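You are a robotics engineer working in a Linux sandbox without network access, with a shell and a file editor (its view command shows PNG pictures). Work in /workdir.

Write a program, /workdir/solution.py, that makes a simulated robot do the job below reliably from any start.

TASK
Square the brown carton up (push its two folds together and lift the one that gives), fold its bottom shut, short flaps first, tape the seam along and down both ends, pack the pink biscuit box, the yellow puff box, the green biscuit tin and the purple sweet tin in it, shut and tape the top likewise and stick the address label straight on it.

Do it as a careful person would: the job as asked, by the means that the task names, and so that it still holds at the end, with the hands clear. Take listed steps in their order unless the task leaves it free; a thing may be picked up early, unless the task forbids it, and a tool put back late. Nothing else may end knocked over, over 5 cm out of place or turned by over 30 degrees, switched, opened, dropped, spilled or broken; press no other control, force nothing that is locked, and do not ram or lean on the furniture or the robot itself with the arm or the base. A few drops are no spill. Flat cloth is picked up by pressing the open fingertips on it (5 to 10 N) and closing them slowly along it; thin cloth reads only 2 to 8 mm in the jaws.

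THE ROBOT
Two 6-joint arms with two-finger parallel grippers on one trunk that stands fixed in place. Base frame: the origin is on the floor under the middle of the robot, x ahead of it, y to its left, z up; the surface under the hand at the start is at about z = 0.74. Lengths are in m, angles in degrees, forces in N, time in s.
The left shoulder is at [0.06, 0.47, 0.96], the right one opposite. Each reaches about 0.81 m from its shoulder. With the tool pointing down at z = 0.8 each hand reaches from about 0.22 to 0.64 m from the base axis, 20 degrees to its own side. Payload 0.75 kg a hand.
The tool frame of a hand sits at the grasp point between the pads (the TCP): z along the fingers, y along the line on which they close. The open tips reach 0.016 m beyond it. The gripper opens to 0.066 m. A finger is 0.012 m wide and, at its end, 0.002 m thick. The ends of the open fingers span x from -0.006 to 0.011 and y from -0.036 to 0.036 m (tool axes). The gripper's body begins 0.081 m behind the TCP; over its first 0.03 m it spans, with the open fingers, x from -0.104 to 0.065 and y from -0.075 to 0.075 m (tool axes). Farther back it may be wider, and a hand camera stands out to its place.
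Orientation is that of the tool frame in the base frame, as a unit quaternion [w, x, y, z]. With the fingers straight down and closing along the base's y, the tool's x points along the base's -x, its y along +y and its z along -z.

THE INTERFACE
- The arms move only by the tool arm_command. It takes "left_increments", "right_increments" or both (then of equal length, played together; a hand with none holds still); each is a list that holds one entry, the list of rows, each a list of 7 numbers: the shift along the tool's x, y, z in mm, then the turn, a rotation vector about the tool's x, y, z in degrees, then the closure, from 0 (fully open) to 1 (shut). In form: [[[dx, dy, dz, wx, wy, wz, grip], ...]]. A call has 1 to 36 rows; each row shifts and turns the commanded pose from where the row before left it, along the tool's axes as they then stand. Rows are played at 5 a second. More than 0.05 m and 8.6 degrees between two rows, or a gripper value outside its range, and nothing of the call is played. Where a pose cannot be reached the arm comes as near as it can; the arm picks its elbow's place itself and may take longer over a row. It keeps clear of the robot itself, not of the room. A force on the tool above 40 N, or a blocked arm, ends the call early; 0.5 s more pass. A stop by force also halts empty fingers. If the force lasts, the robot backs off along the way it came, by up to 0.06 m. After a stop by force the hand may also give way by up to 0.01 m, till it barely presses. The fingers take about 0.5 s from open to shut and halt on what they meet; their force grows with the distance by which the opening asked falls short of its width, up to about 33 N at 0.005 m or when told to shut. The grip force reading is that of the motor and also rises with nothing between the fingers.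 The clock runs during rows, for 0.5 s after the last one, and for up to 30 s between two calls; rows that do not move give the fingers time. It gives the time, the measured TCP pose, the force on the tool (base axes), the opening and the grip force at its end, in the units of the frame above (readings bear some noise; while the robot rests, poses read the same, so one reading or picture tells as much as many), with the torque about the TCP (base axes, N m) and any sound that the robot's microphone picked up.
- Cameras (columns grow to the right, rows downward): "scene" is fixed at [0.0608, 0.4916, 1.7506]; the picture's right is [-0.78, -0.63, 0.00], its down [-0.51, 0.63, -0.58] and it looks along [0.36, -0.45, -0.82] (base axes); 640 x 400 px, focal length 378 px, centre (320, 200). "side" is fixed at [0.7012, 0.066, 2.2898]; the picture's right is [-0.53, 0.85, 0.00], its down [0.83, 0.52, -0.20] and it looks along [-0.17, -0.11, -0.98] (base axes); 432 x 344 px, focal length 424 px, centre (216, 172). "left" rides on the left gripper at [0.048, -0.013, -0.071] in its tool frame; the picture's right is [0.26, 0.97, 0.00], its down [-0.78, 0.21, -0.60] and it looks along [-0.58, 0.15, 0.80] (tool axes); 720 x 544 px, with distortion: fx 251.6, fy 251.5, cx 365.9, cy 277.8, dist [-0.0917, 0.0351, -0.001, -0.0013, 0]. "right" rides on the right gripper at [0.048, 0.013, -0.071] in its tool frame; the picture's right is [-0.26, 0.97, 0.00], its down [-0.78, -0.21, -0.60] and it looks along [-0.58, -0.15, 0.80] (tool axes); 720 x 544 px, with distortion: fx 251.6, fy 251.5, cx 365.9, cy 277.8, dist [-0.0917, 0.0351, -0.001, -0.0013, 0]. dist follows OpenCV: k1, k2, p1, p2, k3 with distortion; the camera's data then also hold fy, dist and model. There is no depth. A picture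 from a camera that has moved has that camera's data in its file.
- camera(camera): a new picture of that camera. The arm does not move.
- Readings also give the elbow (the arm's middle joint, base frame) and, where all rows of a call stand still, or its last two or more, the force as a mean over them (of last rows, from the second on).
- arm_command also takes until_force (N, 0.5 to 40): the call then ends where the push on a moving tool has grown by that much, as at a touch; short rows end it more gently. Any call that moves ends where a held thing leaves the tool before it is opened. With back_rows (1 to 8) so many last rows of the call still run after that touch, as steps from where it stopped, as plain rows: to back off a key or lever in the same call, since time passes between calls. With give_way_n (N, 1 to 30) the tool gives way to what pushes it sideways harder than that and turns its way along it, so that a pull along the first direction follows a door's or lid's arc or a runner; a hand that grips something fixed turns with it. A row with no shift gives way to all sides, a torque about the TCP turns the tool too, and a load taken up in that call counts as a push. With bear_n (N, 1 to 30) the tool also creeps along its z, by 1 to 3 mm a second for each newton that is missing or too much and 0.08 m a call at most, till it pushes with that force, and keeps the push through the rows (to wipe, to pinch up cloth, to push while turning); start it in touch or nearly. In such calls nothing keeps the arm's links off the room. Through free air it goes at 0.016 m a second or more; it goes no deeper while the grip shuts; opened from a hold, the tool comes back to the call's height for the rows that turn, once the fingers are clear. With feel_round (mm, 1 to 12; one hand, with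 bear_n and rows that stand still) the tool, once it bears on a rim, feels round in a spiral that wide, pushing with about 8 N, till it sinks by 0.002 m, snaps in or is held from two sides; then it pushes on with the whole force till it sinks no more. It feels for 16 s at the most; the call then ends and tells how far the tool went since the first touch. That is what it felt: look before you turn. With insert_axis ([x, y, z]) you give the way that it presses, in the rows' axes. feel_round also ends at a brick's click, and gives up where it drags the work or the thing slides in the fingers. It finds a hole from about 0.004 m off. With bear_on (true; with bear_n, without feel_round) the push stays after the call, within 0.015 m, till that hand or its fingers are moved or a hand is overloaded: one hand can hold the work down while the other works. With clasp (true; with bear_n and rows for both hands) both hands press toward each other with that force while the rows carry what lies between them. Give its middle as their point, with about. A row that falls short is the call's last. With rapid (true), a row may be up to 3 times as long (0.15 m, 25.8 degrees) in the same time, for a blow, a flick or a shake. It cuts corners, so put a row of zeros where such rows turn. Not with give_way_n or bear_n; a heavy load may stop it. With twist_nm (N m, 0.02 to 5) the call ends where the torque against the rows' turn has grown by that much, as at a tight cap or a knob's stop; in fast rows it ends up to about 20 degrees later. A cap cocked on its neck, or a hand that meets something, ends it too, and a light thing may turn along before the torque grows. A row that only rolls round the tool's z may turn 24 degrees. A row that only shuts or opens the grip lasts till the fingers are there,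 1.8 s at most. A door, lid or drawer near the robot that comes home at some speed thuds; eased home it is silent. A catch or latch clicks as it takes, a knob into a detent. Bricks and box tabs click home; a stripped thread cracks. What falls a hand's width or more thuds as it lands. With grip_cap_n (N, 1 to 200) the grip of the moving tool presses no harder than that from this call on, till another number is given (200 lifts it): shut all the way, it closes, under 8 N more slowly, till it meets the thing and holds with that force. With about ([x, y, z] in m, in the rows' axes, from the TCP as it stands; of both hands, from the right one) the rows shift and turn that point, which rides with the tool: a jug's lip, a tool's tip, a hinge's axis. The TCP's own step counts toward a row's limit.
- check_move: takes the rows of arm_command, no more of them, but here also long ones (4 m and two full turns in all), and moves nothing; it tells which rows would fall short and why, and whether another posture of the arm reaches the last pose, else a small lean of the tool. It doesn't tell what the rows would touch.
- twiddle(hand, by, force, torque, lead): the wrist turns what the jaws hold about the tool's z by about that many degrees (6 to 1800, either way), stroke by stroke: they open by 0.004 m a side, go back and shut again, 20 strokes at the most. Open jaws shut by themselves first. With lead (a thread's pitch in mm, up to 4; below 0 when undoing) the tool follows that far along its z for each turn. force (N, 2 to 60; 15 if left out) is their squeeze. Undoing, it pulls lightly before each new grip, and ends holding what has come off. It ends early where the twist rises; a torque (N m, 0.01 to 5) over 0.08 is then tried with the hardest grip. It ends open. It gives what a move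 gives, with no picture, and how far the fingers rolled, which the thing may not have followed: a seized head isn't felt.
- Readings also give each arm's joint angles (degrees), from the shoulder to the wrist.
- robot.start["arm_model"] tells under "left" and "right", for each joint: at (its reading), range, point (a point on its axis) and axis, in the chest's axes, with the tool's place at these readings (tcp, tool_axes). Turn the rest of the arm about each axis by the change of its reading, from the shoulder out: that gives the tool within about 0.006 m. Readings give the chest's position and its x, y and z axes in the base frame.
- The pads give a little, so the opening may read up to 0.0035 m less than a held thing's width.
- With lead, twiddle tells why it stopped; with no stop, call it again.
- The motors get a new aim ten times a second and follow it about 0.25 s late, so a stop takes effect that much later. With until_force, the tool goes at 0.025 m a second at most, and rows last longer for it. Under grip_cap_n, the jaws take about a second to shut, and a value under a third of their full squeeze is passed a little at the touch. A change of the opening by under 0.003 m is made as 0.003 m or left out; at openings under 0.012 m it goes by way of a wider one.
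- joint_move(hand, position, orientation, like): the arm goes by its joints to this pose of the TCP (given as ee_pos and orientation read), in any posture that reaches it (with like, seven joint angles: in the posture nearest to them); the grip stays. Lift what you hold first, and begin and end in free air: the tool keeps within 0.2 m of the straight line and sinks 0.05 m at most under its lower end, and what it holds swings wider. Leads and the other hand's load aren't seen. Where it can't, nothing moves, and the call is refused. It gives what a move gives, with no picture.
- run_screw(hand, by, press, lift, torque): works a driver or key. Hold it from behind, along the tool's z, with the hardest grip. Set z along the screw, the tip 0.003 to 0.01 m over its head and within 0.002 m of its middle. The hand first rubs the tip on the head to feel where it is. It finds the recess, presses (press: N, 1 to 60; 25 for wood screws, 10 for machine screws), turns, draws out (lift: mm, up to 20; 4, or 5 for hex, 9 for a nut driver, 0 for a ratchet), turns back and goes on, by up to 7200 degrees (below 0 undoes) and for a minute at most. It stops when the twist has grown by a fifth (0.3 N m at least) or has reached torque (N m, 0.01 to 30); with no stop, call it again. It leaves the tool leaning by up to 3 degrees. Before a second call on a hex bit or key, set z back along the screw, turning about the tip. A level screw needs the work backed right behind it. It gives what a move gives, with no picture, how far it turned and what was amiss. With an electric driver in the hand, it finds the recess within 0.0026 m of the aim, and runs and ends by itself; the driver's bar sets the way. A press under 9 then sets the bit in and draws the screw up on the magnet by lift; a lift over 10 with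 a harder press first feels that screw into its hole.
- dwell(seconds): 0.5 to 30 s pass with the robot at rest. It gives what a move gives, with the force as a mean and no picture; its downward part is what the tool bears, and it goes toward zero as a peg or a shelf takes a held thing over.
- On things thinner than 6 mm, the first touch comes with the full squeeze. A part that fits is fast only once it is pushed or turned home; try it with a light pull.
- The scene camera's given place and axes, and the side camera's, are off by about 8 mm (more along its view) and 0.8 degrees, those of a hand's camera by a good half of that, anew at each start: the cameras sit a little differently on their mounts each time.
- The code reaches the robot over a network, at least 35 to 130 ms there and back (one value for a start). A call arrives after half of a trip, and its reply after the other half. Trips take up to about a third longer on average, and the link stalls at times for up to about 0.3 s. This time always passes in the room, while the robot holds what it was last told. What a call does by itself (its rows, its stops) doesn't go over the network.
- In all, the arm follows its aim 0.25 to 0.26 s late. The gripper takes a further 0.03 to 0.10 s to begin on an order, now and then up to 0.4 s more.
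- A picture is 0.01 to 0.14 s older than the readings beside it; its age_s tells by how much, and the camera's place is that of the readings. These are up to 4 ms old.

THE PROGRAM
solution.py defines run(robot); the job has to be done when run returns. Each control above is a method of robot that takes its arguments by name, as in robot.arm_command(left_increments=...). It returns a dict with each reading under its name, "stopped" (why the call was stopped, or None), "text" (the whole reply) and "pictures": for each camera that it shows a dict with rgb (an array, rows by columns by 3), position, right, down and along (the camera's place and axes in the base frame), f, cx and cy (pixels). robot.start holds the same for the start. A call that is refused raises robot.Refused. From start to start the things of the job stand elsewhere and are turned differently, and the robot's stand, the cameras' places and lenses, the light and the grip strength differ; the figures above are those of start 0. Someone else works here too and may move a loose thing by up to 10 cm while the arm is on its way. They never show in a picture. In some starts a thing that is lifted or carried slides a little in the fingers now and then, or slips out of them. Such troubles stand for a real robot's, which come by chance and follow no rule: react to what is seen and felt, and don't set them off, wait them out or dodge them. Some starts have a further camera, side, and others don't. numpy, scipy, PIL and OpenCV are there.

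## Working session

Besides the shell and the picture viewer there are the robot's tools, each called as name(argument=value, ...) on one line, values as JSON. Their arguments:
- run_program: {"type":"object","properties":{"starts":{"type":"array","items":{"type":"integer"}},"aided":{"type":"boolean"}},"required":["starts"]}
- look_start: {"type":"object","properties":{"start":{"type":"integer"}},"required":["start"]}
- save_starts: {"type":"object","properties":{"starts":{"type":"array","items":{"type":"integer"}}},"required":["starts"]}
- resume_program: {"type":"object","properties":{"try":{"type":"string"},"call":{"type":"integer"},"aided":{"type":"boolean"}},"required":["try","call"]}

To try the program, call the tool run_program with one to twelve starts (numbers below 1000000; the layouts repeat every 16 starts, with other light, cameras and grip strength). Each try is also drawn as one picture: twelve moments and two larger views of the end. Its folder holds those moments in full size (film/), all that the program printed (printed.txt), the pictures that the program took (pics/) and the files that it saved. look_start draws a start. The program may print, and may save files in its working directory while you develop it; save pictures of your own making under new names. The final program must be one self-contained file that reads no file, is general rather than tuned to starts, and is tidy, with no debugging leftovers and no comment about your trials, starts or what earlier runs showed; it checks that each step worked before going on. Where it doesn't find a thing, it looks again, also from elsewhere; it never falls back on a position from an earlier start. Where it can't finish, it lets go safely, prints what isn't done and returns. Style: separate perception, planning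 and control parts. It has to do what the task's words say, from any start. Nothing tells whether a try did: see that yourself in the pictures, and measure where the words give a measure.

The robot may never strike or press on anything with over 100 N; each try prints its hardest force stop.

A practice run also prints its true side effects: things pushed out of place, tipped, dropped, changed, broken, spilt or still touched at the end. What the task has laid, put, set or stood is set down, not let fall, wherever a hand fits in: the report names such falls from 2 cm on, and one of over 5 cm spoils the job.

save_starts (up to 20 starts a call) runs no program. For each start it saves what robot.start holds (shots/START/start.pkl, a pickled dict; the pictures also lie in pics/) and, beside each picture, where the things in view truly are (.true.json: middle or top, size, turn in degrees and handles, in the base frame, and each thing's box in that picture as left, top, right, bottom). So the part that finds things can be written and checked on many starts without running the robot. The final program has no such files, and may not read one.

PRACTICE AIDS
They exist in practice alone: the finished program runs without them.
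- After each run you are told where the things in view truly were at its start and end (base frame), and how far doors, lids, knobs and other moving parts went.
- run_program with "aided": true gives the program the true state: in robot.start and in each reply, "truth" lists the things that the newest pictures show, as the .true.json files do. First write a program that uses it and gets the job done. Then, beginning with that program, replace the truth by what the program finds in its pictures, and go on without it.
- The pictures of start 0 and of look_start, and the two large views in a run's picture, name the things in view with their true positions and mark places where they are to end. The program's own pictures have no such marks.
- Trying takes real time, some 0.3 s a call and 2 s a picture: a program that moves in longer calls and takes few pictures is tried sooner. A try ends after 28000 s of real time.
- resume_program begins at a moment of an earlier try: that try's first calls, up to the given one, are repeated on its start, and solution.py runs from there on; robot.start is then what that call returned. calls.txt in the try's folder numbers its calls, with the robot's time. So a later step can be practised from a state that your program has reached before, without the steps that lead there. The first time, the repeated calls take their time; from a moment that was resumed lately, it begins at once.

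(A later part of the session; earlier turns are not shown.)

resume_program(try="038_start2", call=108, aided=true)

```text
start 2: the program ran to its end; ended at 191 s after 27 calls; force stops 0; side effects: post carton back bottom is still touched; post carton front bottom is still touched; post gun is still touched; picture: runs/049_start2/film.png
truly, at the start (base frame, m): brown carton middle [0.45, 0.045, 0.742], turned -90.0 degrees; pink biscuit box middle [0.372, 0.39, 0.766], turned -90.0 degrees; brown carton inside top [0.407, 0.045, 0.818], turned -90.0 degrees; yellow puff box middle [0.468, 0.39, 0.766], turned -90.0 degrees; green biscuit tin middle [0.372, 0.282, 0.766], turned -90.0 degrees; purple sweet tin middle [0.468, 0.282, 0.766], turned -90.0 degrees; address label middle [0.654, -0.345, 0.815], turned -90.0 degrees; order board middle [0.42, 0.345, 0.744], turned -90.0 degrees; brown carton back bottom flap middle [0.363, -0.105, 0.751], turned to 0.0 degrees (shut 90.0, open 0.0); brown carton front bottom flap middle [0.363, 0.045, 0.742], turned to 0.0 degrees (shut 90.0, open 0.0); brown carton left bottom flap middle [0.367, 0.08, 0.748], turned to 0.0 degrees (shut 90.0, open 0.0); brown carton right bottom flap middle [0.367, -0.14, 0.744], turned to -0.0 degrees (shut 90.0, open 0.0); brown carton back wall middle [0.45, -0.105, 0.751], turned to 178.0 degrees (shut 90.0, open 0.0); brown carton left wall middle [0.45, 0.08, 0.748], turned to 2.0 degrees (shut 90.0, open 0.0); brown carton right wall middle [0.45, -0.14, 0.744], turned to 2.0 degrees (shut 90.0, open 0.0); brown carton back top flap middle [0.536, -0.105, 0.751], turned to 0.0 degrees (shut 90.0, open 0.0)
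truly, at the end (base frame, m): brown carton middle [0.373, -0.085, 0.864], turned -45.0 degrees; pink biscuit box middle [0.372, 0.39, 0.766], turned -90.0 degrees; brown carton inside top [0.427, -0.031, 0.906], turned -45.0 degrees; yellow puff box middle [0.468, 0.39, 0.766], turned -90.0 degrees; green biscuit tin middle [0.372, 0.282, 0.766], turned -90.0 degrees; purple sweet tin middle [0.473, 0.284, 0.766], turned -90.0 degrees; address label middle [0.654, -0.345, 0.815], turned -90.0 degrees; brown carton left bottom flap middle [0.376, 0.019, 0.903], turned to 97.3 degrees (shut 90.0, open 0.0); brown carton front bottom flap middle [0.4, -0.058, 0.913], turned to 89.0 degrees (shut 90.0, open 0.0); blue tape gun middle [0.417, -0.377, 0.769], turned -2.0 degrees; brown carton back bottom flap middle [0.459, -0.007, 0.913], turned to 89.2 degrees (shut 90.0, open 0.0); brown carton left wall middle [0.35, 0.046, 0.864], turned to 87.7 degrees (shut 90.0, open 0.0); brown carton back wall middle [0.486, 0.02, 0.864], turned to 92.3 degrees (shut 90.0, open 0.0); brown carton right bottom flap middle [0.483, -0.084, 0.904], turned to 96.5 degrees (shut 90.0, open 0.0); brown carton right wall middle [0.509, -0.112, 0.864], turned to 87.7 degrees (shut 90.0, open 0.0); brown carton front top flap middle [0.373, -0.085, 0.778], turned to 0.5 degrees (shut 90.0, open 0.0)
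truly, parts that move: brown carton back bottom flap turns from 90 (shut) to 0 (open) degrees: 0 at the start, 0 to 90.5 on the way, 89.2 at the end; brown carton front bottom flap turns from 90 (shut) to 0 (open) degrees: 0 at the start, 0 to 90.5 on the way, 89 at the end; brown carton left bottom flap turns from 90 (shut) to 0 (open) degrees: 0 at the start, 0 to 168 on the way, 97.3 at the end; brown carton right bottom flap turns from 90 (shut) to 0 (open) degrees: -0 at the start, -0 to 172 on the way, 96.5 at the end; brown carton back wall turns from 90 (shut) to 0 (open) degrees: 178 at the start, 89.7 to 178 on the way, 92.3 at the end; brown carton left wall turns from 90 (shut) to 0 (open) degrees: 2 at the start, 2 to 90.3 on the way, 87.7 at the end; brown carton right wall turns from 90 (shut) to 0 (open) degrees: 2 at the start, 2 to 90.3 on the way, 87.7 at the end; brown carton back top flap turns from 90 (shut) to 0 (open) degrees: 0 at the start, 0 to 3.6 on the way, 1.3 at the end
EXC
```

```bash
cd /workdir/dev; ./last "s*scene.png" -c 5 -s 1.2 --crop 170,60,470,360
```

```text
049_start2/
   ! 109 151.6 stopped in row 6 (left hand): the held thing left the tool; the commanded pose is now the measured one
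109 pinch l p [0.397 0.075 0.896] err [0. 0. 0.] F [-0.7  2.6  3.4] M [-0.07 -0.08 -0.04] w 0.0099
109 pinch r p [ 0.398 -0.146  0.896] err [0. 0. 0.] F [ 0.4 -1.8  5. ] M [ 0.07 -0.03  0.  ] w 0.0073
110 pinch carton [0.302, -0.034, 0.864] yaw -91.0 tilt 90 bbf=1 btf~2 bw=90 fbf=1 ftf~0 lbf=162 ltf=0 lw=90 rbf=172 rtf=-0 rw=90 
111 moved l p [0.374 0.066 0.895] err [-0.1 -1.5 -0.2] F [ 0.8 -1.2  6.5] M [ 0.01  0.06 -0.04] w 0.0092
111 moved r p [ 0.518 -0.102  0.895] err [ 0.9 -0.3 -0.4] F [-2.5 -2.9  3.2] M [-0.02  0.05 -0.01] w 0.0096
112 moved carton [0.372, -0.079, 0.864] yaw -50.0 tilt 90 bbf=1 btf~2 bw=90 fbf=1 ftf~0 lbf=168 ltf=0 lw=90 rbf=168 rtf=-0 rw=90 
117 short carton [0.369, -0.079, 0.864] yaw -51.0 tilt 90 bbf=1 btf~2 bw=90 fbf=1 ftf~0 lbf=97 ltf=0 lw=90 rbf=97 rtf=-0 rw=90 
== saved short call 117
[[ 0.777 -0.629  0.     0.429]
 [ 0.629  0.777  0.    -0.031]
 [ 0.     0.     1.     0.912]
 [ 0.     0.     0.     1.   ]]
[ 38.695  34.028  51.681  18.285  65.371 -12.214] [37.874 13.418 84.318 33.699 73.977 78.267]
120 a40 l p [0.476 0.021 0.972] err [16.4 14.2  3.1] F [11.1  2.1  3.1] M [ 0.15  0.07 -0.06] w 0.001
120 a40 r p [ 0.401 -0.074  0.965] err [ 1.2 -4.8 -4.1] F [-10.8  -9.4   1. ] M [-0.01  0.06 -0.02] w 0.001
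121 a40 carton [0.374, -0.085, 0.864] yaw -45.0 tilt 90 bbf=20 btf=1 bw=93 fbf=42 ftf=0 lbf=97 ltf~0 lw=87 rbf=97 rtf~-0 rw=87 
122 a70 l p [0.459 0.005 0.952] err [13.2  8.2  4.3] F [5.1 2.6 6.8] M [ 0.12 -0.01 -0.06] w 0.0017
122 a70 r p [ 0.413 -0.062  0.944] err [-0.  -3.7 -4. ] F [-8.8 -7.9  3.9] M [-0.12  0.14  0.1 ] w 0.0013
123 a70 carton [0.375, -0.084, 0.864] yaw -45.0 tilt 90 bbf=60 btf=2 bw=93 fbf=71 ftf=-1 lbf=97 ltf~0 lw=87 rbf=97 rtf~-0 rw=87 
124 a92 l p [0.456 0.002 0.93 ] err [13.5  7.9  1.8] F [ 3.   1.9 12.3] M [ 0.09  0.03 -0.08] w 0.002
124 a92 r p [ 0.417 -0.058  0.927] err [ 0.9 -2.2 -1.2] F [-1.5 -3.6  8.6] M [-0.1   0.16  0.1 ] w 0.0023
125 a92 carton [0.376, -0.083, 0.864] yaw -45.0 tilt 90 bbf=90 btf=4 bw=93 fbf=90 ftf=-2 lbf=97 ltf~0 lw=87 rbf=96 rtf~-0 rw=87 
127 rel carton [0.373, -0.085, 0.864] yaw -45.0 tilt 90 bbf=45 btf=1 bw=92 fbf=45 ftf=0 lbf=97 ltf=0 lw=88 rbf=96 rtf~-0 rw=88 
== saved long call 127
130 held l p [0.394 0.003 0.933] err [-0.1 -0.2  2.2] F [-0.4  0.2 12.6] M [0.12 0.09 0.05] w 0.065
130 held r p [ 0.379 -0.23   1.029] err [ 0.6  0.8 -1.8] F [ 3.1  1.9 -0.8] M [-0.01 -0.12 -0.04] w 0.002
131 held carton [0.373, -0.085, 0.864] yaw -45.0 tilt 90 bbf=88 btf~1 bw=92 fbf=87 ftf=0 lbf=97 ltf=0 lw=88 rbf=96 rtf~-0 rw=88 
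goto right [  11.7      4.537  101.786   -0.      73.677 -166.3  ]
133 at r p [ 0.425 -0.394  0.771] err [1.  0.6 0.9] F [-0.2 -0.1  2.3] M [ 0.01  0.04 -0.01] w 0.0452
Traceback (most recent call last):
  File "solution.py", line 549, in run
    try: experiment(b)
         ~~~~~~~~~~^^^
  File "solution.py", line 604, in experiment
    R.load=(0.25,np.zeros(3)); b.move(0.1,right=gun_raising(G)); status(b,'up'); log(R.aim)
                               ~~~~~~^^^^^^^^^^^^^^^^^^^^^^^^^^
  File "solution.py", line 394, in move
    paths = {hand: self.arms[hand].joints_along(p) for hand, p in poses.items()}
                   ~~~~~~~~~~~~~~~~~~~~~~~~~~~~^^^
  File "solution.py", line 267, in joints_along
    raise Trouble(f"the {self.hand} hand cannot reach {np.round(T[:3, 3], 3)}")
<run_path>.Trouble: the right hand cannot reach [ 0.381 -0.383  0.792]
```

View /workdir/v/a.png

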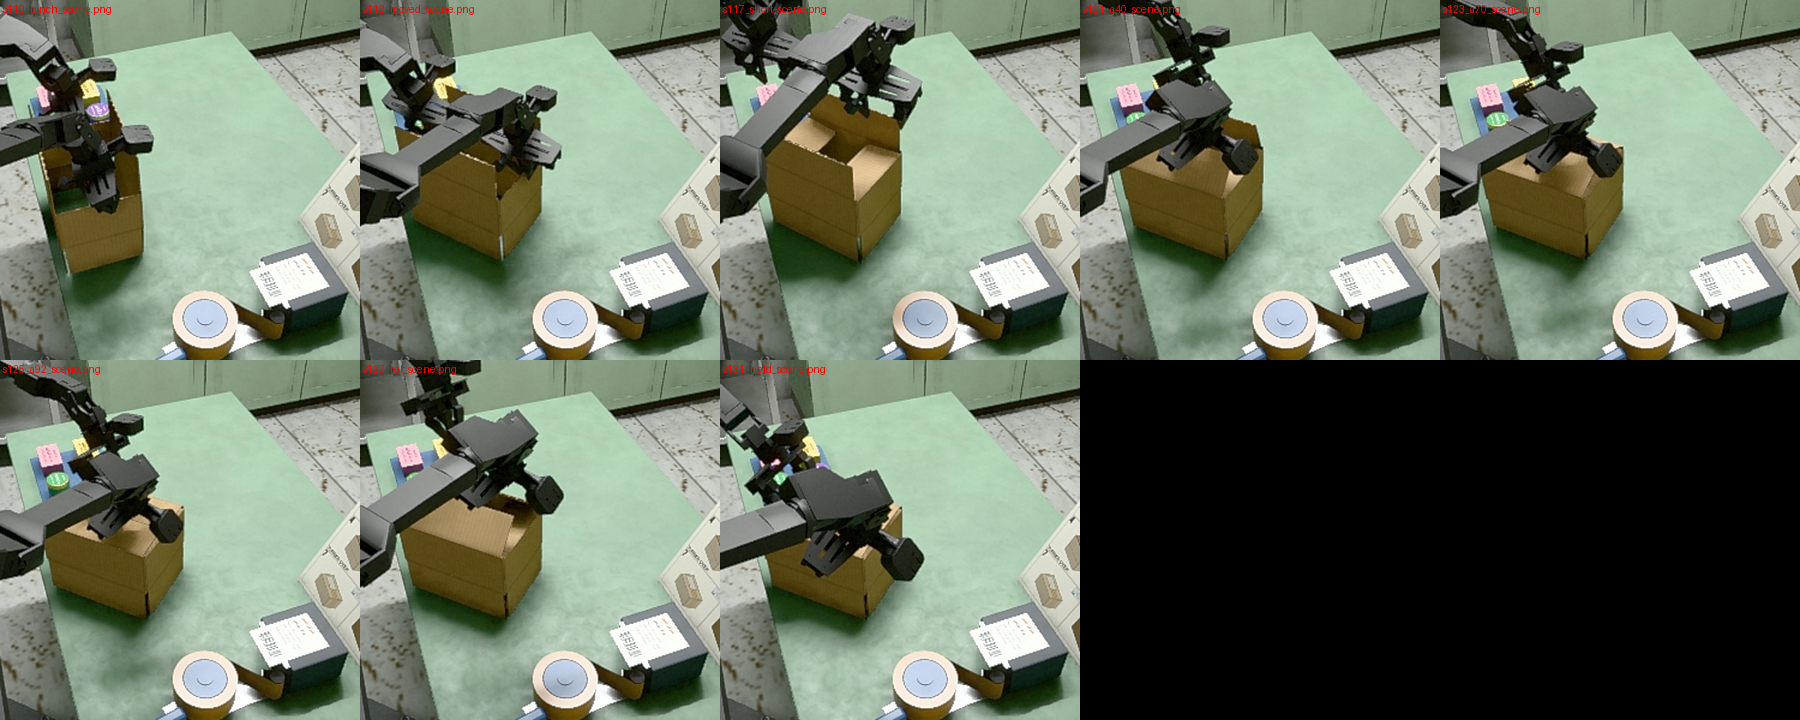

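```bash
cd /workdir/dev; ls; cat a_geom.py c_control.py
```

```text
a_geom.py
base0.py
c_control.py
cal.pkl
cal0.py
cal1.py
cal2.py
cal3.py
d_task.py
dv.py
e1.py
e2.py
e3.py
e4.py
e5.py
e6.py
fr.py
fr2.py
harness.py
last
mk
mont.py
stiff.py
t1.py
t2.py
import numpy as np
import cv2
from scipy.ndimage import map_coordinates
from scipy.optimize import least_squares
from scipy.spatial.transform import Rotation

# ======================================================================
# Geometry and kinematics
# ======================================================================

X, Y, Z = np.eye(3)
SIDE = {"left": 1, "right": -1}
TABLE = 0.74
JOINT_RANGE = np.array([[-175, 175], [-104, 70], [2, 178], [-175, 175], [-105, 126], [-175, 175]], float)
UPPER_ARM, UPPER_ARM_BEND = np.hypot(0.3, 0.06), np.arctan2(0.06, 0.3)
FOREARM, HAND_LENGTH = 0.3, 0.2
TIP = 0.016


class Trouble(Exception):
    """A step of the job cannot be done or did not work."""


def unit(v):
    v = np.asarray(v, float)
    return v / np.linalg.norm(v)


def sind(deg):
    return np.sin(np.radians(deg))


def cosd(deg):
    return np.cos(np.radians(deg))


def wrap(deg, period=360.0):
    return (deg + period / 2) % period - period / 2


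def heading(v):
    return np.degrees(np.arctan2(v[1], v[0]))


def rot_x(deg):
    c, s = cosd(deg), sind(deg)
    return np.array([[1, 0, 0], [0, c, -s], [0, s, c]])


def rot_y(deg):
    c, s = cosd(deg), sind(deg)
    return np.array([[c, 0, s], [0, 1, 0], [-s, 0, c]])


def rot_z(deg):
    c, s = cosd(deg), sind(deg)
    return np.array([[c, -s, 0], [s, c, 0], [0, 0, 1]])


def rot_vec(degrees):
    return cv2.Rodrigues(np.radians(np.asarray(degrees, float)))[0]


def turn_of(R):
    """Rotation vector of a matrix, in degrees."""
    return np.degrees(Rotation.from_matrix(R).as_rotvec())


def pose(p=(0, 0, 0), R=None):
    T = np.eye(4)
    T[:3, 3] = p
    if R is not None:
        T[:3, :3] = R
    return T


def flat_pose(x, y, yaw, z=TABLE):
    return pose((x, y, z), rot_z(yaw))


def small_pose(v):
    """Pose from a shift in mm and a rotation vector in degrees."""
    return pose(np.asarray(v[:3]) / 1000, rot_vec(v[3:6]))


def inv(T):
    return pose(-T[:3, :3].T @ T[:3, 3], T[:3, :3].T)


def at(T, points):
    return np.asarray(points, float) @ T[:3, :3].T + T[:3, 3]


def shifted(T, d):
    return pose(T[:3, 3] + np.asarray(d, float), T[:3, :3])


def about(point, R):
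    """The motion that turns by R about a point."""
    point = np.asarray(point, float)
    return pose(point - R @ point, R)


def blend(A, B, t):
    R = A[:3, :3] @ rot_vec(turn_of(A[:3, :3].T @ B[:3, :3]) * t)
    return pose(A[:3, 3] * (1 - t) + B[:3, 3] * t, R)


def square_up(R):
    u, _, v = np.linalg.svd(R)
    return u @ v


def tool(azimuth, tilt, roll=0.0):
    """Fingers leaning by tilt from straight down toward azimuth; at roll 0 the camera is on the low side."""
    return rot_z(azimuth) @ rot_y(180 - tilt) @ rot_z(roll)


def tip_pose(point, R):
    """The tool pose that has the middle of the fingertips at a point."""
    return pose(np.asarray(point, float) - TIP * R[:, 2], R)


def shoulder(hand):
    return np.array([0.06, 0.47 * SIDE[hand], 0.96])


def arm_frames(hand, q):
    """Shoulder, elbow, wrist and TCP, and the frame after each joint."""
    s = SIDE[hand]
    R1 = rot_z(-s * q[0])
    R2 = R1 @ rot_y(q[1])
    R3 = R2 @ rot_y(q[2])
    R4 = R3 @ rot_z(-s * q[3])
    R5 = R4 @ rot_y(q[4])
    R6 = R5 @ rot_z(-s * q[5])
    elbow = shoulder(hand) + R2 @ (0.06, 0, 0.3)
    wrist = elbow + FOREARM * R3[:, 2]
    return (shoulder(hand), elbow, wrist, wrist + HAND_LENGTH * R6[:, 2]), (R1, R2, R3, R4, R5, R6)


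def forward(hand, q):
    points, frames = arm_frames(hand, q)
    return pose(points[3], frames[5])


def inverse(hand, T, near=None):
    """Joint angles for a tool pose (the wrist posture closest to near), or None if it is too far."""
    s, R = SIDE[hand], T[:3, :3]
    w = T[:3, 3] - HAND_LENGTH * R[:, 2] - shoulder(hand)
    c = (w @ w - UPPER_ARM ** 2 - FOREARM ** 2) / (2 * UPPER_ARM * FOREARM)
    if abs(c) > 1:
        return None
    bend = np.arccos(c)
    lean = np.arctan2(np.hypot(w[0], w[1]), w[2]) - np.arctan2(FOREARM * np.sin(bend), UPPER_ARM + FOREARM * c)
    swing, lift, elbow = heading(w), np.degrees(lean - UPPER_ARM_BEND), np.degrees(bend + UPPER_ARM_BEND)
    M = (rot_z(swing) @ rot_y(lift + elbow)).T @ R
    pitch = np.degrees(np.arccos(np.clip(M[2, 2], -1, 1)))
    found = [np.array([-s * swing, lift, elbow, -s * heading(k * M[:2, 2]), k * pitch,
                       -s * heading((-k * M[2, 0], k * M[2, 1]))]) for k in (1, -1)]
    return found[0] if near is None else min(found, key=lambda q: np.abs(q - near).sum())


def room_in_joints(q):
    """Degrees to the nearest joint limit; a nearly straight elbow counts as one."""
    if q is None:
        return -90.0
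    return float(min(np.min(q - JOINT_RANGE[:, 0]), np.min(JOINT_RANGE[:, 1] - q), q[2] - 18))


def jacobian(hand, q):
    (p0, p1, p2, p3), R = arm_frames(hand, q)
    s = SIDE[hand]
    axes = np.array([-s * R[0][:, 2], R[1][:, 1], R[2][:, 1], -s * R[3][:, 2], R[4][:, 1], -s * R[5][:, 2]])
    return np.vstack([np.cross(axes, p3 - np.array([p0, p0, p1, p2, p2, p2])).T, axes.T])


def gravity_torques(hand, q, load):
    """Joint torques from the arm's weight and a load (mass, place in the tool frame)."""
    (p0, p1, p2, p3), R = arm_frames(hand, q)
    J = jacobian(hand, q)
    masses = [(0.8, (p0 + p1) / 2 + 0.05 * R[1][:, 2], 2), (0.7, (p1 + p2) / 2, 3),
              (0.75, p2 + R[5] @ (-0.01, 0, 0.09), 6), (load[0], p3 + R[5] @ load[1], 6)]
    torques = np.zeros(6)
    for mass, centre, joints in masses:
        weight = -9.81 * mass * Z
        torques[:joints] += (J.T @ np.r_[weight, np.cross(centre - p3, weight)])[:joints]
    return torques


# ======================================================================
# Control
# ======================================================================

ROW_TIME, ROW_SHIFT, ROW_TURN, CALL_ROWS = 0.2, 0.042, 7.0, 36
FULL_OPENING = 0.066
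JOINT_GIVE = np.array([0.9, 0.14, 0.15, 0.55, 0.55, 1.0])     # degrees per N m
JOINT_PLAY = np.array([0.06, 0.27, 0.27, 0.1, 0.17, 0.12])    # degrees, from friction
PLAY_PER_TORQUE = np.array([0, 0.06, 0, 0, 0, 0])
NO_LOAD = (0.0, np.zeros(3))
OPEN, SHUT = 0.0, 1.0


def closure(opening):
    return float(np.clip(1 - opening / FULL_OPENING, 0, 1))


def camera_mount(hand):
    s = SIDE[hand]
    axes = [[0.256 * s, -0.776, -0.5763], [0.9666, 0.2063 * s, 0.152 * s], [0.001 * s, -0.596, 0.803]]
    return pose((0.048, -0.0133 * s, -0.0707), square_up(np.array(axes)))


class Arm:
    """One arm: its calibration, its last readings and the command that it holds."""

    def __init__(self, hand):
        self.hand = hand
        self.offsets = np.zeros(6)
        self.mount = camera_mount(hand)
        self.read = None
        self.aim = None
        self.command = None
        self.synced = False
        self.lean = np.zeros(6)
        self.grip = OPEN
        self.load = NO_LOAD
        self.push = np.zeros(3)
        self.push_point = np.zeros(3)
        self.width = FULL_OPENING
        self.force = np.zeros(3)

    def take_readings(self, reply):
        joints = np.array(reply[self.hand + "_joint angles"], float)[[0, 1, 3, 4, 5, 6]]
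        J = jacobian(self.hand, joints)[:3]
        miss = np.array(reply[self.hand + "_ee_pos"]) - forward(self.hand, joints)[:3, 3]
        self.read = joints + np.degrees(J.T @ np.linalg.solve(J @ J.T + 0.01 * np.eye(3), miss))
        self.width = reply[self.hand + "_width"]
        self.force = np.array(reply.get(self.hand + "_mean force") or reply[self.hand + "_wrist_force"], float)
        self.torque = np.array(reply[self.hand + "_ft_torque"], float)

    @property
    def joints(self):
        return self.read + self.offsets

    @property
    def pose(self):
        return forward(self.hand, self.joints)

    @property
    def goal(self):
        return forward(self.hand, self.aim)

    def command_for(self, q, lean):
        """The pose to command so that the soft joints come to rest at q."""
        torques = gravity_torques(self.hand, q, self.load)
        play = JOINT_PLAY + PLAY_PER_TORQUE * np.abs(torques)
        lever = forward(self.hand, q)[:3, :3] @ self.push_point
        torques = torques - jacobian(self.hand, q).T @ np.r_[self.push, np.cross(lever, self.push)]
        return forward(self.hand, q - self.offsets - JOINT_GIVE * torques + play * lean)

    def joints_along(self, poses):
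        q, path = self.aim, []
        for T in poses:
            q = inverse(self.hand, T, q)
            if room_in_joints(None if q is None else q - self.offsets) < 0:
                raise Trouble(f"the {self.hand} hand cannot reach {np.round(T[:3, 3], 3)}")
            path.append(q)
        return path


def row_between(A, B, grip):
    D = inv(A) @ B
    return [*(D[:3, 3] * 1000).tolist(), *turn_of(D[:3, :3]).tolist(), float(grip)]


def rows_needed(A, B, speed):
    """How many rows the step takes at a speed in m/s; turns are slowed in proportion."""
    step = min(ROW_SHIFT, speed * ROW_TIME)
    turn = min(ROW_TURN, 1.5 + 250 * step)
    return max(np.linalg.norm(B[:3, 3] - A[:3, 3]) / step, np.linalg.norm(turn_of(A[:3, :3].T @ B[:3, :3])) / turn)


class Body:
    """Both arms and the link to the robot."""

    def __init__(self, robot):
        self.robot = robot
        self.arms = {hand: Arm(hand) for hand in SIDE}
        self.note(robot.start)

    def note(self, reply):
        self.reply = reply
        for arm in self.arms.values():
            arm.take_readings(reply)
        return reply

    def place(self, hand, T):
        """Go to a pose by a joint move, after which the commanded pose is known exactly."""
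        arm = self.arms[hand]
        q = inverse(hand, T, arm.joints)
        lean = np.clip((q - arm.joints) / 0.3, -1, 1)
        command = arm.command_for(q, lean)
        x, y, z, w = Rotation.from_matrix(command[:3, :3]).as_quat()
        like = np.insert(q - arm.offsets, 2, 0.0)
        self.note(self.robot.joint_move(hand=hand, position=command[:3, 3].tolist(),
                                        orientation=[w, x, y, z], like=like.tolist()))
        arm.aim, arm.lean, arm.command, arm.synced = q, lean, command, True

    def resync(self, *hands):
        """In free air, renew the commanded pose of hands that were stopped."""
        for hand in hands:
            if not self.arms[hand].synced:
                self.place(hand, self.arms[hand].goal)

    def play(self, paths, grips=None, **options):
        """Play joint paths, one entry a row. Returns why they were stopped, or None."""
        count = max(len(path) for path in paths.values())
        steps = {}
        for hand, path in paths.items():
            arm = self.arms[hand]
            grip = (grips or {}).get(hand, arm.grip)
            grip = [grip] * count if np.isscalar(grip) else list(grip) + [grip[-1]] * count
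            q, lean, steps[hand] = arm.aim, arm.lean, []
            for i in range(count):
                ahead = path[min(i, len(path) - 1)]
                lean, q = np.clip(lean + (ahead - q) / 0.15, -1, 1), ahead
                steps[hand].append((q, lean, arm.command_for(q, lean), grip[i]))
        steps = self.split_long_rows(steps)
        count = len(next(iter(steps.values())))
        size = int(np.ceil(count / np.ceil(count / CALL_ROWS)))
        for first in range(0, count, size):
            stopped = self.send({hand: s[first:first + size] for hand, s in steps.items()}, options)
            if stopped:
                return stopped
        return None

    def split_long_rows(self, steps):
        before = {hand: (arm.aim, arm.lean, arm.command, arm.grip) for hand, arm in self.arms.items()}
        result = {hand: [] for hand in steps}
        for row in zip(*steps.values()):
            pairs = {hand: (before[hand], step) for hand, step in zip(steps, row)}
            parts = int(max(rows_needed(a[2], b[2], 1.0) for a, b in pairs.values()) / 1.17) + 1
            for hand, (a, b) in pairs.items():
                for t in np.arange(1, parts + 1) / parts:
                    result[hand].append((a[0] + (b[0] - a[0]) * t, b[1], blend(a[2], b[2], t), b[3]))
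                before[hand] = b
        return result

    def send(self, steps, options):
        rows = {}
        for hand, part in steps.items():
            commands = [self.arms[hand].command] + [step[2] for step in part]
            rows[hand + "_increments"] = [[row_between(A, step[2], step[3]) for A, step in zip(commands, part)]]
        reply = self.note(self.robot.arm_command(**rows, **options))
        stopped = reply["stopped"] or ("out of reach" if "out of reach" in reply["text"] else None)
        for hand, part in steps.items():
            arm = self.arms[hand]
            if stopped:
                self.follow_stop(arm, part, stopped)
            else:
                arm.aim, arm.lean, arm.command, arm.grip = part[-1]
        return stopped

    def follow_stop(self, arm, part, why):
        """Work out where a stop has left the commanded pose."""
        measured = forward(arm.hand, arm.read)
        digits = why.split("row ")[1].split()[0].strip(":,;") if "row " in why else ""
        row = min(int(digits), len(part)) - 1 if digits.isdigit() else len(part) - 1
        arm.grip, arm.lean = part[row][3], part[row][1]
        if "row's line" in why:
            line = [arm.command] + [step[2] for step in part]
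            along = [blend(line[row], line[row + 1], t) for t in np.linspace(-2, 1, 61)]
            arm.command = min(along, key=lambda T: np.linalg.norm(T[:3, 3] - measured[:3, 3]))
        else:
            arm.command = arm.command_for(arm.joints, 0) if "left the tool" in why else measured
        arm.aim, arm.synced = arm.joints, False

    def move(self, speed=0.2, grips=None, until_force=None, **waypoints):
        """Straight tool moves through waypoints; with both hands the waypoints are passed together."""
        waypoints = {hand: [w] if isinstance(w, np.ndarray) else list(w) for hand, w in waypoints.items()}
        last = {hand: self.arms[hand].goal for hand in waypoints}
        legs = [{hand: w[min(i, len(w) - 1)] for hand, w in waypoints.items()}
                for i in range(max(len(w) for w in waypoints.values()))]
        ends = [last] + legs
        lengths = [max(1e-6, *(rows_needed(a[h], b[h], speed) for h in a)) for a, b in zip(ends, legs)]
        lengths = [np.ceil(n) if n > 1.5 else n for n in lengths]
        marks = np.r_[0, np.cumsum(lengths)]
        poses = {hand: [] for hand in waypoints}
        for s in np.linspace(0, marks[-1], max(1, int(np.ceil(marks[-1] - 1e-3))) + 1)[1:]:
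            i = min(len(legs) - 1, int(np.searchsorted(marks, s) - 1))
            for hand in poses:
                poses[hand].append(blend(ends[i][hand], legs[i][hand], (s - marks[i]) / lengths[i]))
        paths = {hand: self.arms[hand].joints_along(p) for hand, p in poses.items()}
        return self.play(paths, grips, **({"until_force": until_force} if until_force else {}))

    def swing(self, grips=None, **targets):
        """Free moves that are straight in the joints."""
        ends = {hand: inverse(hand, T) if T.ndim == 2 else T for hand, T in targets.items()}
        if any(room_in_joints(q) < 0 for q in ends.values()):
            raise Trouble("a pose is out of reach")
        count = 1
        for hand, q in ends.items():
            start = self.arms[hand].aim
            poses = [forward(hand, start + (q - start) * t) for t in np.linspace(0, 1, 9)]
            count = max(count, int(8 * max(rows_needed(A, B, 1.0) for A, B in zip(poses, poses[1:]))) + 1)
        return self.play({hand: [self.arms[hand].aim + (q - self.arms[hand].aim) * (i + 1) / count for i in range(count)]
                          for hand, q in ends.items()}, grips)

    def press(self, **forces):
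        """Set the force with which hands bear on what they touch in the next moves."""
        for hand, force in forces.items():
            self.arms[hand].push = np.zeros(3) + force

    def hold(self, rows=1, cap=None, **grips):
        """Stand still and work the fingers."""
        return self.play({hand: [self.arms[hand].aim] * rows for hand in grips}, grips,
                         **({"grip_cap_n": cap} if cap else {}))
```

```bash
cd /workdir/dev; cat d_task.py harness.py e5.py; cat mk last
```

```text
# ======================================================================
# Planning
# ======================================================================

CARD, FLAP, HALF_LENGTH, HALF_WIDTH, SHORT_DROP = 0.0035, 0.075, 0.11, 0.075, 0.004
ROLLER_RADIUS = 0.011
ROLLER = pose((0.140, -0.051, 0.001), np.c_[(-cosd(55), -sind(55), 0), (0, 0, 1), (cosd(145), sind(145), 0)])
GUN_GRASP = pose((-0.040, -0.018, 0.001), tool(0, 0, 180))
GUN_NOSE = np.array((0.14, -0.051, -0.029))
GUN_LOAD = (0.42, at(inv(GUN_GRASP), (0.02, 0, 0)))


def touch(point, R, contact=(0, 0, 0.017)):
    """The tool pose that has a point of the hand at a point."""
    return pose(np.asarray(point, float) - R @ contact, R)


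def finger_touch(point, R, opening, side):
    """The tool pose that has the tip of the finger on one side at a point."""
    return touch(point, R, (0.0025, np.sign(R[:, 1] @ side) * (opening / 2 + 0.001), 0.017))


def aim_tool(z, x):
    y = unit(np.cross(z, x))
    return np.c_[np.cross(y, unit(z)), y, unit(z)]


def within_reach(hand, T, reach=0.578):
    """The pose leant about the fingertips toward the shoulder as far as the arm needs."""
    tip = at(T, (0, 0, TIP))
    axis = unit(np.cross(-T[:3, 2], shoulder(hand) - tip))
    for lean in range(0, 60, 2):
        leant = about(tip, rot_vec(axis * lean)) @ T
        if np.linalg.norm(at(leant, (0, 0, -HAND_LENGTH)) - shoulder(hand)) < reach:
            break
    return leant


def on_flap(angle, radius, off=CARD):
    """How far inward and how far up from its hinge a point on a flap's outer face lies."""
    return radius * sind(angle) - off * cosd(angle), radius * cosd(angle) + off * sind(angle)


def over_short_wall(hand, inward, up):
    """Fingers open along the seam, the inner one at a place counted from the short flap's hinge."""
    s = SIDE[hand]
    return finger_touch((0.022, s * (HALF_LENGTH - inward), up - SHORT_DROP), tool(0, 15), FULL_OPENING, -s * Y)


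def on_long_flap(hand, angle, radius=0.052, off=CARD):
    s = SIDE[hand]
    inward, up = on_flap(angle, radius, off)
    return touch((s * (HALF_WIDTH - inward), 0.002 * s, up), rot_y(12 * s) @ tool(-90 * s, 32, 90 - 90 * s))


def astride_seam(up, along=0.045):
    return touch((0, along, up), tool(-90, 42), (0.008, 0, 0.017))


def beside_seam(up):
    return touch((0.058, 0.055, up), aim_tool((-0.55, -0.35, -0.76), -X))


def with_roller(across, along, up, pitch):
    """The hand's pose for a place of the gun's roller, in the frame of the carton's shut face."""
    return pose((across, along, up), rot_z(90) @ rot_y(pitch)) @ inv(ROLLER) @ GUN_GRASP


def gun_raising(lying):
    """Hand poses that stand the gun up while its nose stays on the table."""
    nose = at(lying, GUN_NOSE)
    upright = pose(nose, rot_z(heading(lying[:3, 0]) + 165)) @ inv(ROLLER)
    poses = []
    for t in np.linspace(0, 1, 13):
        R = blend(lying, upright, t)[:3, :3]
        poses.append(touch(nose + Z * 0.013 * np.sqrt(max(0, 1 - R[2, 2] ** 2)), R, GUN_NOSE) @ GUN_GRASP)
    return poses


# ---- development harness (not part of the final program)
import pickle, os, sys, time, traceback, json
np.set_printoptions(precision=3, suppress=True, linewidth=220)
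LOG = open('log.txt', 'w')
def log(*a): print(*a, file=LOG, flush=True)
class Tap:
    def __init__(s, robot): s.r = robot; s.start = robot.start; s.Refused = robot.Refused; s.n = 0; s.truth = {}; s.clock = robot.start.get('clock', 0); s.see(robot.start)
    def see(s, r):
        s.clock = r.get('clock', s.clock)
        for t in r.get('truth') or []: s.truth[t['name']] = dict(t, at=s.clock)
    def __getattr__(s, name):
        def f(**k):
            r = getattr(s.r, name)(**k); s.n += 1; s.see(r)
            extra = [l for l in r['text'].split('\n') if not l.startswith(('left_', 'right_', 'chest', 'clock', 'right joints', 'left joints', 'stops so far', 'taken'))]
            if extra: log('   !', s.n, r.get('clock'), ' | '.join(extra)[:330])
            return r
        return f
def tstate(tap):
    T = tap.truth; c = T.get('brown carton', {}); s = f"carton {c.get('centre')} yaw {c.get('yaw')} tilt {c.get('tilt')} "
    for n, t in sorted(T.items()):
        if 'now' in t: s += ''.join(w[0] for w in n.split()[2:]) + ('=' if t['at'] >= tap.clock - 0.01 else '~') + f"{t['now']:.0f} "
    return s
def snap(b, tag, cams=('scene',)):
    for c in cams:
        r = b.robot.camera(camera=c); p = r['pictures'][c]
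        cv2.imwrite(f's{b.robot.n:03d}_{tag}_{c}.png', p['rgb'][:, :, ::-1])
        pickle.dump((p, {h: (a.read, a.offsets, a.mount, a.width) for h, a in b.arms.items()}, b.robot.truth), open(f's{b.robot.n:03d}_{tag}_{c}.pkl', 'wb'))
    log(b.robot.n, tag, tstate(b.robot))
def status(b, tag='', hands=SIDE):
    for h in hands:
        a = b.arms[h]; log(b.robot.n, tag, h[0], 'p', a.pose[:3, 3], 'err', ((a.pose - a.goal)[:3, 3] * 1000).round(1), 'F', a.force.round(1), 'M', a.torque, 'w', a.width)
def save(b, tag, **extra):
    pickle.dump((b.robot.n, {h: a.__dict__ for h, a in b.arms.items()}, b.robot.truth, extra), open(f'state_{tag}.pkl', 'wb')); log('== saved', tag, 'call', b.robot.n)
def restore(b, path):
    n, arms, truth, extra = pickle.load(open(path, 'rb')); b.robot.n = n; b.robot.truth = {**truth, **b.robot.truth}
    for h in arms: b.arms[h].__dict__.update(arms[h])
    return extra
CAL = {2: {'left': ([1.36, .45, -.21, -4.33, .06, -2.65], [2.86, 2.88, 3.28, -.21, .06, .06]), 'right': ([-.95, .35, -.5, 1.15, 1.65, -.18], [-2.67, 3.84, 7.05, .62, 0, .02])}}
def known(b, st=2):
    for h, a in b.arms.items(): a.offsets = np.array(CAL[st][h][0]); a.mount = camera_mount(h) @ small_pose(CAL[st][h][1])
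REC=[]
def run(robot):
    b = Body(Tap(robot)); send = b.send
    def spy(steps, options):
        r = send(steps, options)
        for h, a in b.arms.items():
            if a.command is not None: REC.append((b.robot.n, h, r, a.command.copy(), a.read.copy(), a.force.copy(), a.torque.copy(), a.aim.copy(), a.offsets.copy(), a.lean.copy()))
        return r
    b.send = spy
    try: experiment(b)
    except Exception: log(traceback.format_exc()); print('EXC')
    pickle.dump(REC, open('rec.pkl', 'wb'))
def cp(point,R,c): return pose(np.asarray(point)-R@np.asarray(c),R)
def resync(b,hands=SIDE):
    for h in hands:
        a=b.arms[h]; a.aim=a.joints; a.lean=np.zeros(6); a.command=a.command_for(a.aim,a.lean)
def ang(b,n): return b.robot.truth['brown carton '+n]['now']
def ctr(b,n=''): return np.array(b.robot.truth[('brown carton '+n).strip()]['centre'])
def goto(b,hand,T,near=None,grip=None):
    q=inverse(hand,T,b.arms[hand].aim if near is None else np.array(near,float)); log('goto',hand,q)
    return b.swing(grips={hand:grip} if grip is not None else None,**{hand:q})
def eye(b,hand,target,dist,R):
    m=b.arms[hand].mount; d=unit((-0.12,0,1))
    return pose(np.asarray(target)-R@(m[:3,3]+dist*d),R)
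def begin(b):
    known(b)
    for h,a in b.arms.items(): b.place(h,pose((0.33,0.33*SIDE[h],0.98),tool(0,0)))
def gun_true(b):
    t=b.robot.truth['blue tape gun']; return pose(t['centre'],rot_z(t['yaw']))
_ROLLER=pose((0.140,-0.051,0.001),np.c_[(-cosd(55),-sind(55),0),(0,0,1),(cosd(145),sind(145),0)])
def _gun_at(H,p,travel,pitch=0): return pose(p,rot_z(travel)@rot_y(pitch))@inv(H@ROLLER)
def with_x(az,tilt,want):
    return max((tool(az,tilt,r) for r in (0,90,-90,180)),key=lambda R:R[:,0]@np.array(want,float))
def hinge(b,name):
    """frame of a flap: origin on hinge, x inward, y along hinge, z up"""
    t=b.robot.truth['brown carton '+name]; y=unit(np.array(t['axis'])*[1,1,0]); return pose(t['pivot'],np.c_[np.cross(y,Z),y,Z])
def onflap(F,a,r,v=0,off=0.0035): return at(F,(r*sind(a)-off*cosd(a),v,r*cosd(a)+off*sind(a)))
def _aim_tool(z,x):
    z=unit(z); y=unit(np.cross(z,x)); return np.c_[np.cross(y,z),y,z]
def carton_true(b,top):
    c=(ctr(b)+ctr(b,'back wall'))/2; return flat_pose(c[0],c[1],b.robot.truth['brown carton']['yaw']+90,top)
def experiment(b):
    S=restore(b,'../038_start2/state_down.pkl')['S']; L,R=b.arms['left'],b.arms['right']; S=shifted(S,(0,0,0.004)); L.synced=R.synced=True
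    b.press(left=0,right=0); ws=[closure(w) for w in (0.05,0.036,0.024,0.016,0.011,0.011)]
    b.hold(6,left=ws,right=ws); status(b,'pinch'); snap(b,'pinch')
    S2=flat_pose(0.425,-0.035,40,0.9125); rel={h:inv(S)@b.arms[h].goal for h in SIDE}
    way=[shifted(blend(S,S2,t),(0,0,0.012)) for t in np.linspace(0,1,6)]+[S2]
    b.move(0.08,**{h:[W@rel[h] for W in way] for h in SIDE}); status(b,'moved'); snap(b,'moved'); S=S2
    b.hold(4,left=0,right=0)
    b.move(0.1,**{h:[S@over_short_wall(h,0.05,0.01),within_reach(h,S@over_short_wall(h,0.03,0.11))] for h in SIDE}); b.resync(*SIDE); snap(b,'short'); save(b,'short',S=S)
    S=carton_true(b,0.9125); log(S)
    b.swing(grips={'left':closure(0.002),'right':closure(0.002)},**{h:inverse(h,within_reach(h,S@on_long_flap(h,0,0.105,0.025)),b.arms[h].aim) for h in SIDE}); log(L.aim,R.aim)
    b.move(0.1,**{h:S@on_long_flap(h,0,0.055,0.022) for h in SIDE}); last=0
    for a,f in ((40,(5,2)),(70,(2,5)),(92,(0,8))):
        b.press(**{h:S[:3,:3]@(-SIDE[h]*f[0],0,-f[1]) for h in SIDE})
        b.move(0.05,**{h:[S@on_long_flap(h,t) for t in np.linspace(last,a,5)] for h in SIDE}); last=a; status(b,f'a{a}'); snap(b,f'a{a}')
    b.press(left=0,right=0)
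    b.move(0.1,**{h:[S@on_long_flap(h,60),S@on_long_flap(h,35),S@shifted(on_long_flap(h,35),(0,0.05*SIDE[h],0.06))] for h in SIDE}); snap(b,'rel'); save(b,'long',S=S)
    S=carton_true(b,0.9125)
    b.move(0.15,left=S@astride_seam(0.08),right=shifted(R.goal,(-0.05,-0.12,0)),grips={'left':0})
    b.move(0.05,left=S@astride_seam(0.03)); b.press(left=-12*Z); b.move(0.05,left=S@astride_seam(0.0)); status(b,'held'); snap(b,'held')
    G=flat_pose(0.46,-0.37,10,0.769); T=G@GUN_GRASP; G=about(T[:3,3],rot_z(-12))@G; T=G@GUN_GRASP
    goto(b,'right',shifted(T,(0,0,0.2)),near=(10,10,100,0,70,-170),grip=closure(0.045)); b.move(0.1,right=[shifted(T,(0,0,0.02)),T]); status(b,'at',['right'])
    b.hold(5,right=SHUT); G=shifted(G,(-0.05,0,0)); b.move(0.05,right=G@GUN_GRASP)
    R.load=(0.25,np.zeros(3)); b.move(0.1,right=gun_raising(G)); status(b,'up'); log(R.aim)
    R.load=GUN_LOAD; b.move(0.1,right=shifted(R.goal,(0,0,0.15))); S=carton_true(b,0.9125)
    goto(b,'right',S@with_roller(0,-0.15,0.04,-45),near=(20,20,100,-40,-50,40)); b.move(0.12,right=S@with_roller(0,-0.14,-0.06,-72)); snap(b,'ready'); save(b,'ready',S=S)
    log('gun-model',((gun_true(b)-R.pose@inv(GUN_GRASP))[:3,3]*1000).round(1))
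#!/bin/bash
cd /workdir/dev; cat a_geom.py $(ls b_*.py 2>/dev/null) c_control.py $(ls d_*.py 2>/dev/null) harness.py $1 > ../solution.py; python3 -m py_compile ../solution.py
#!/bin/bash
cd /workdir/runs; d=$(ls -d [0-9]*/|sort|tail -1); cd $d; echo $d; cat log.txt; [ $# -gt 0 ] && python3 /workdir/dev/mont.py $(for p in $1; do ls $p; done) -g 0.75 -r ${@:2}
```

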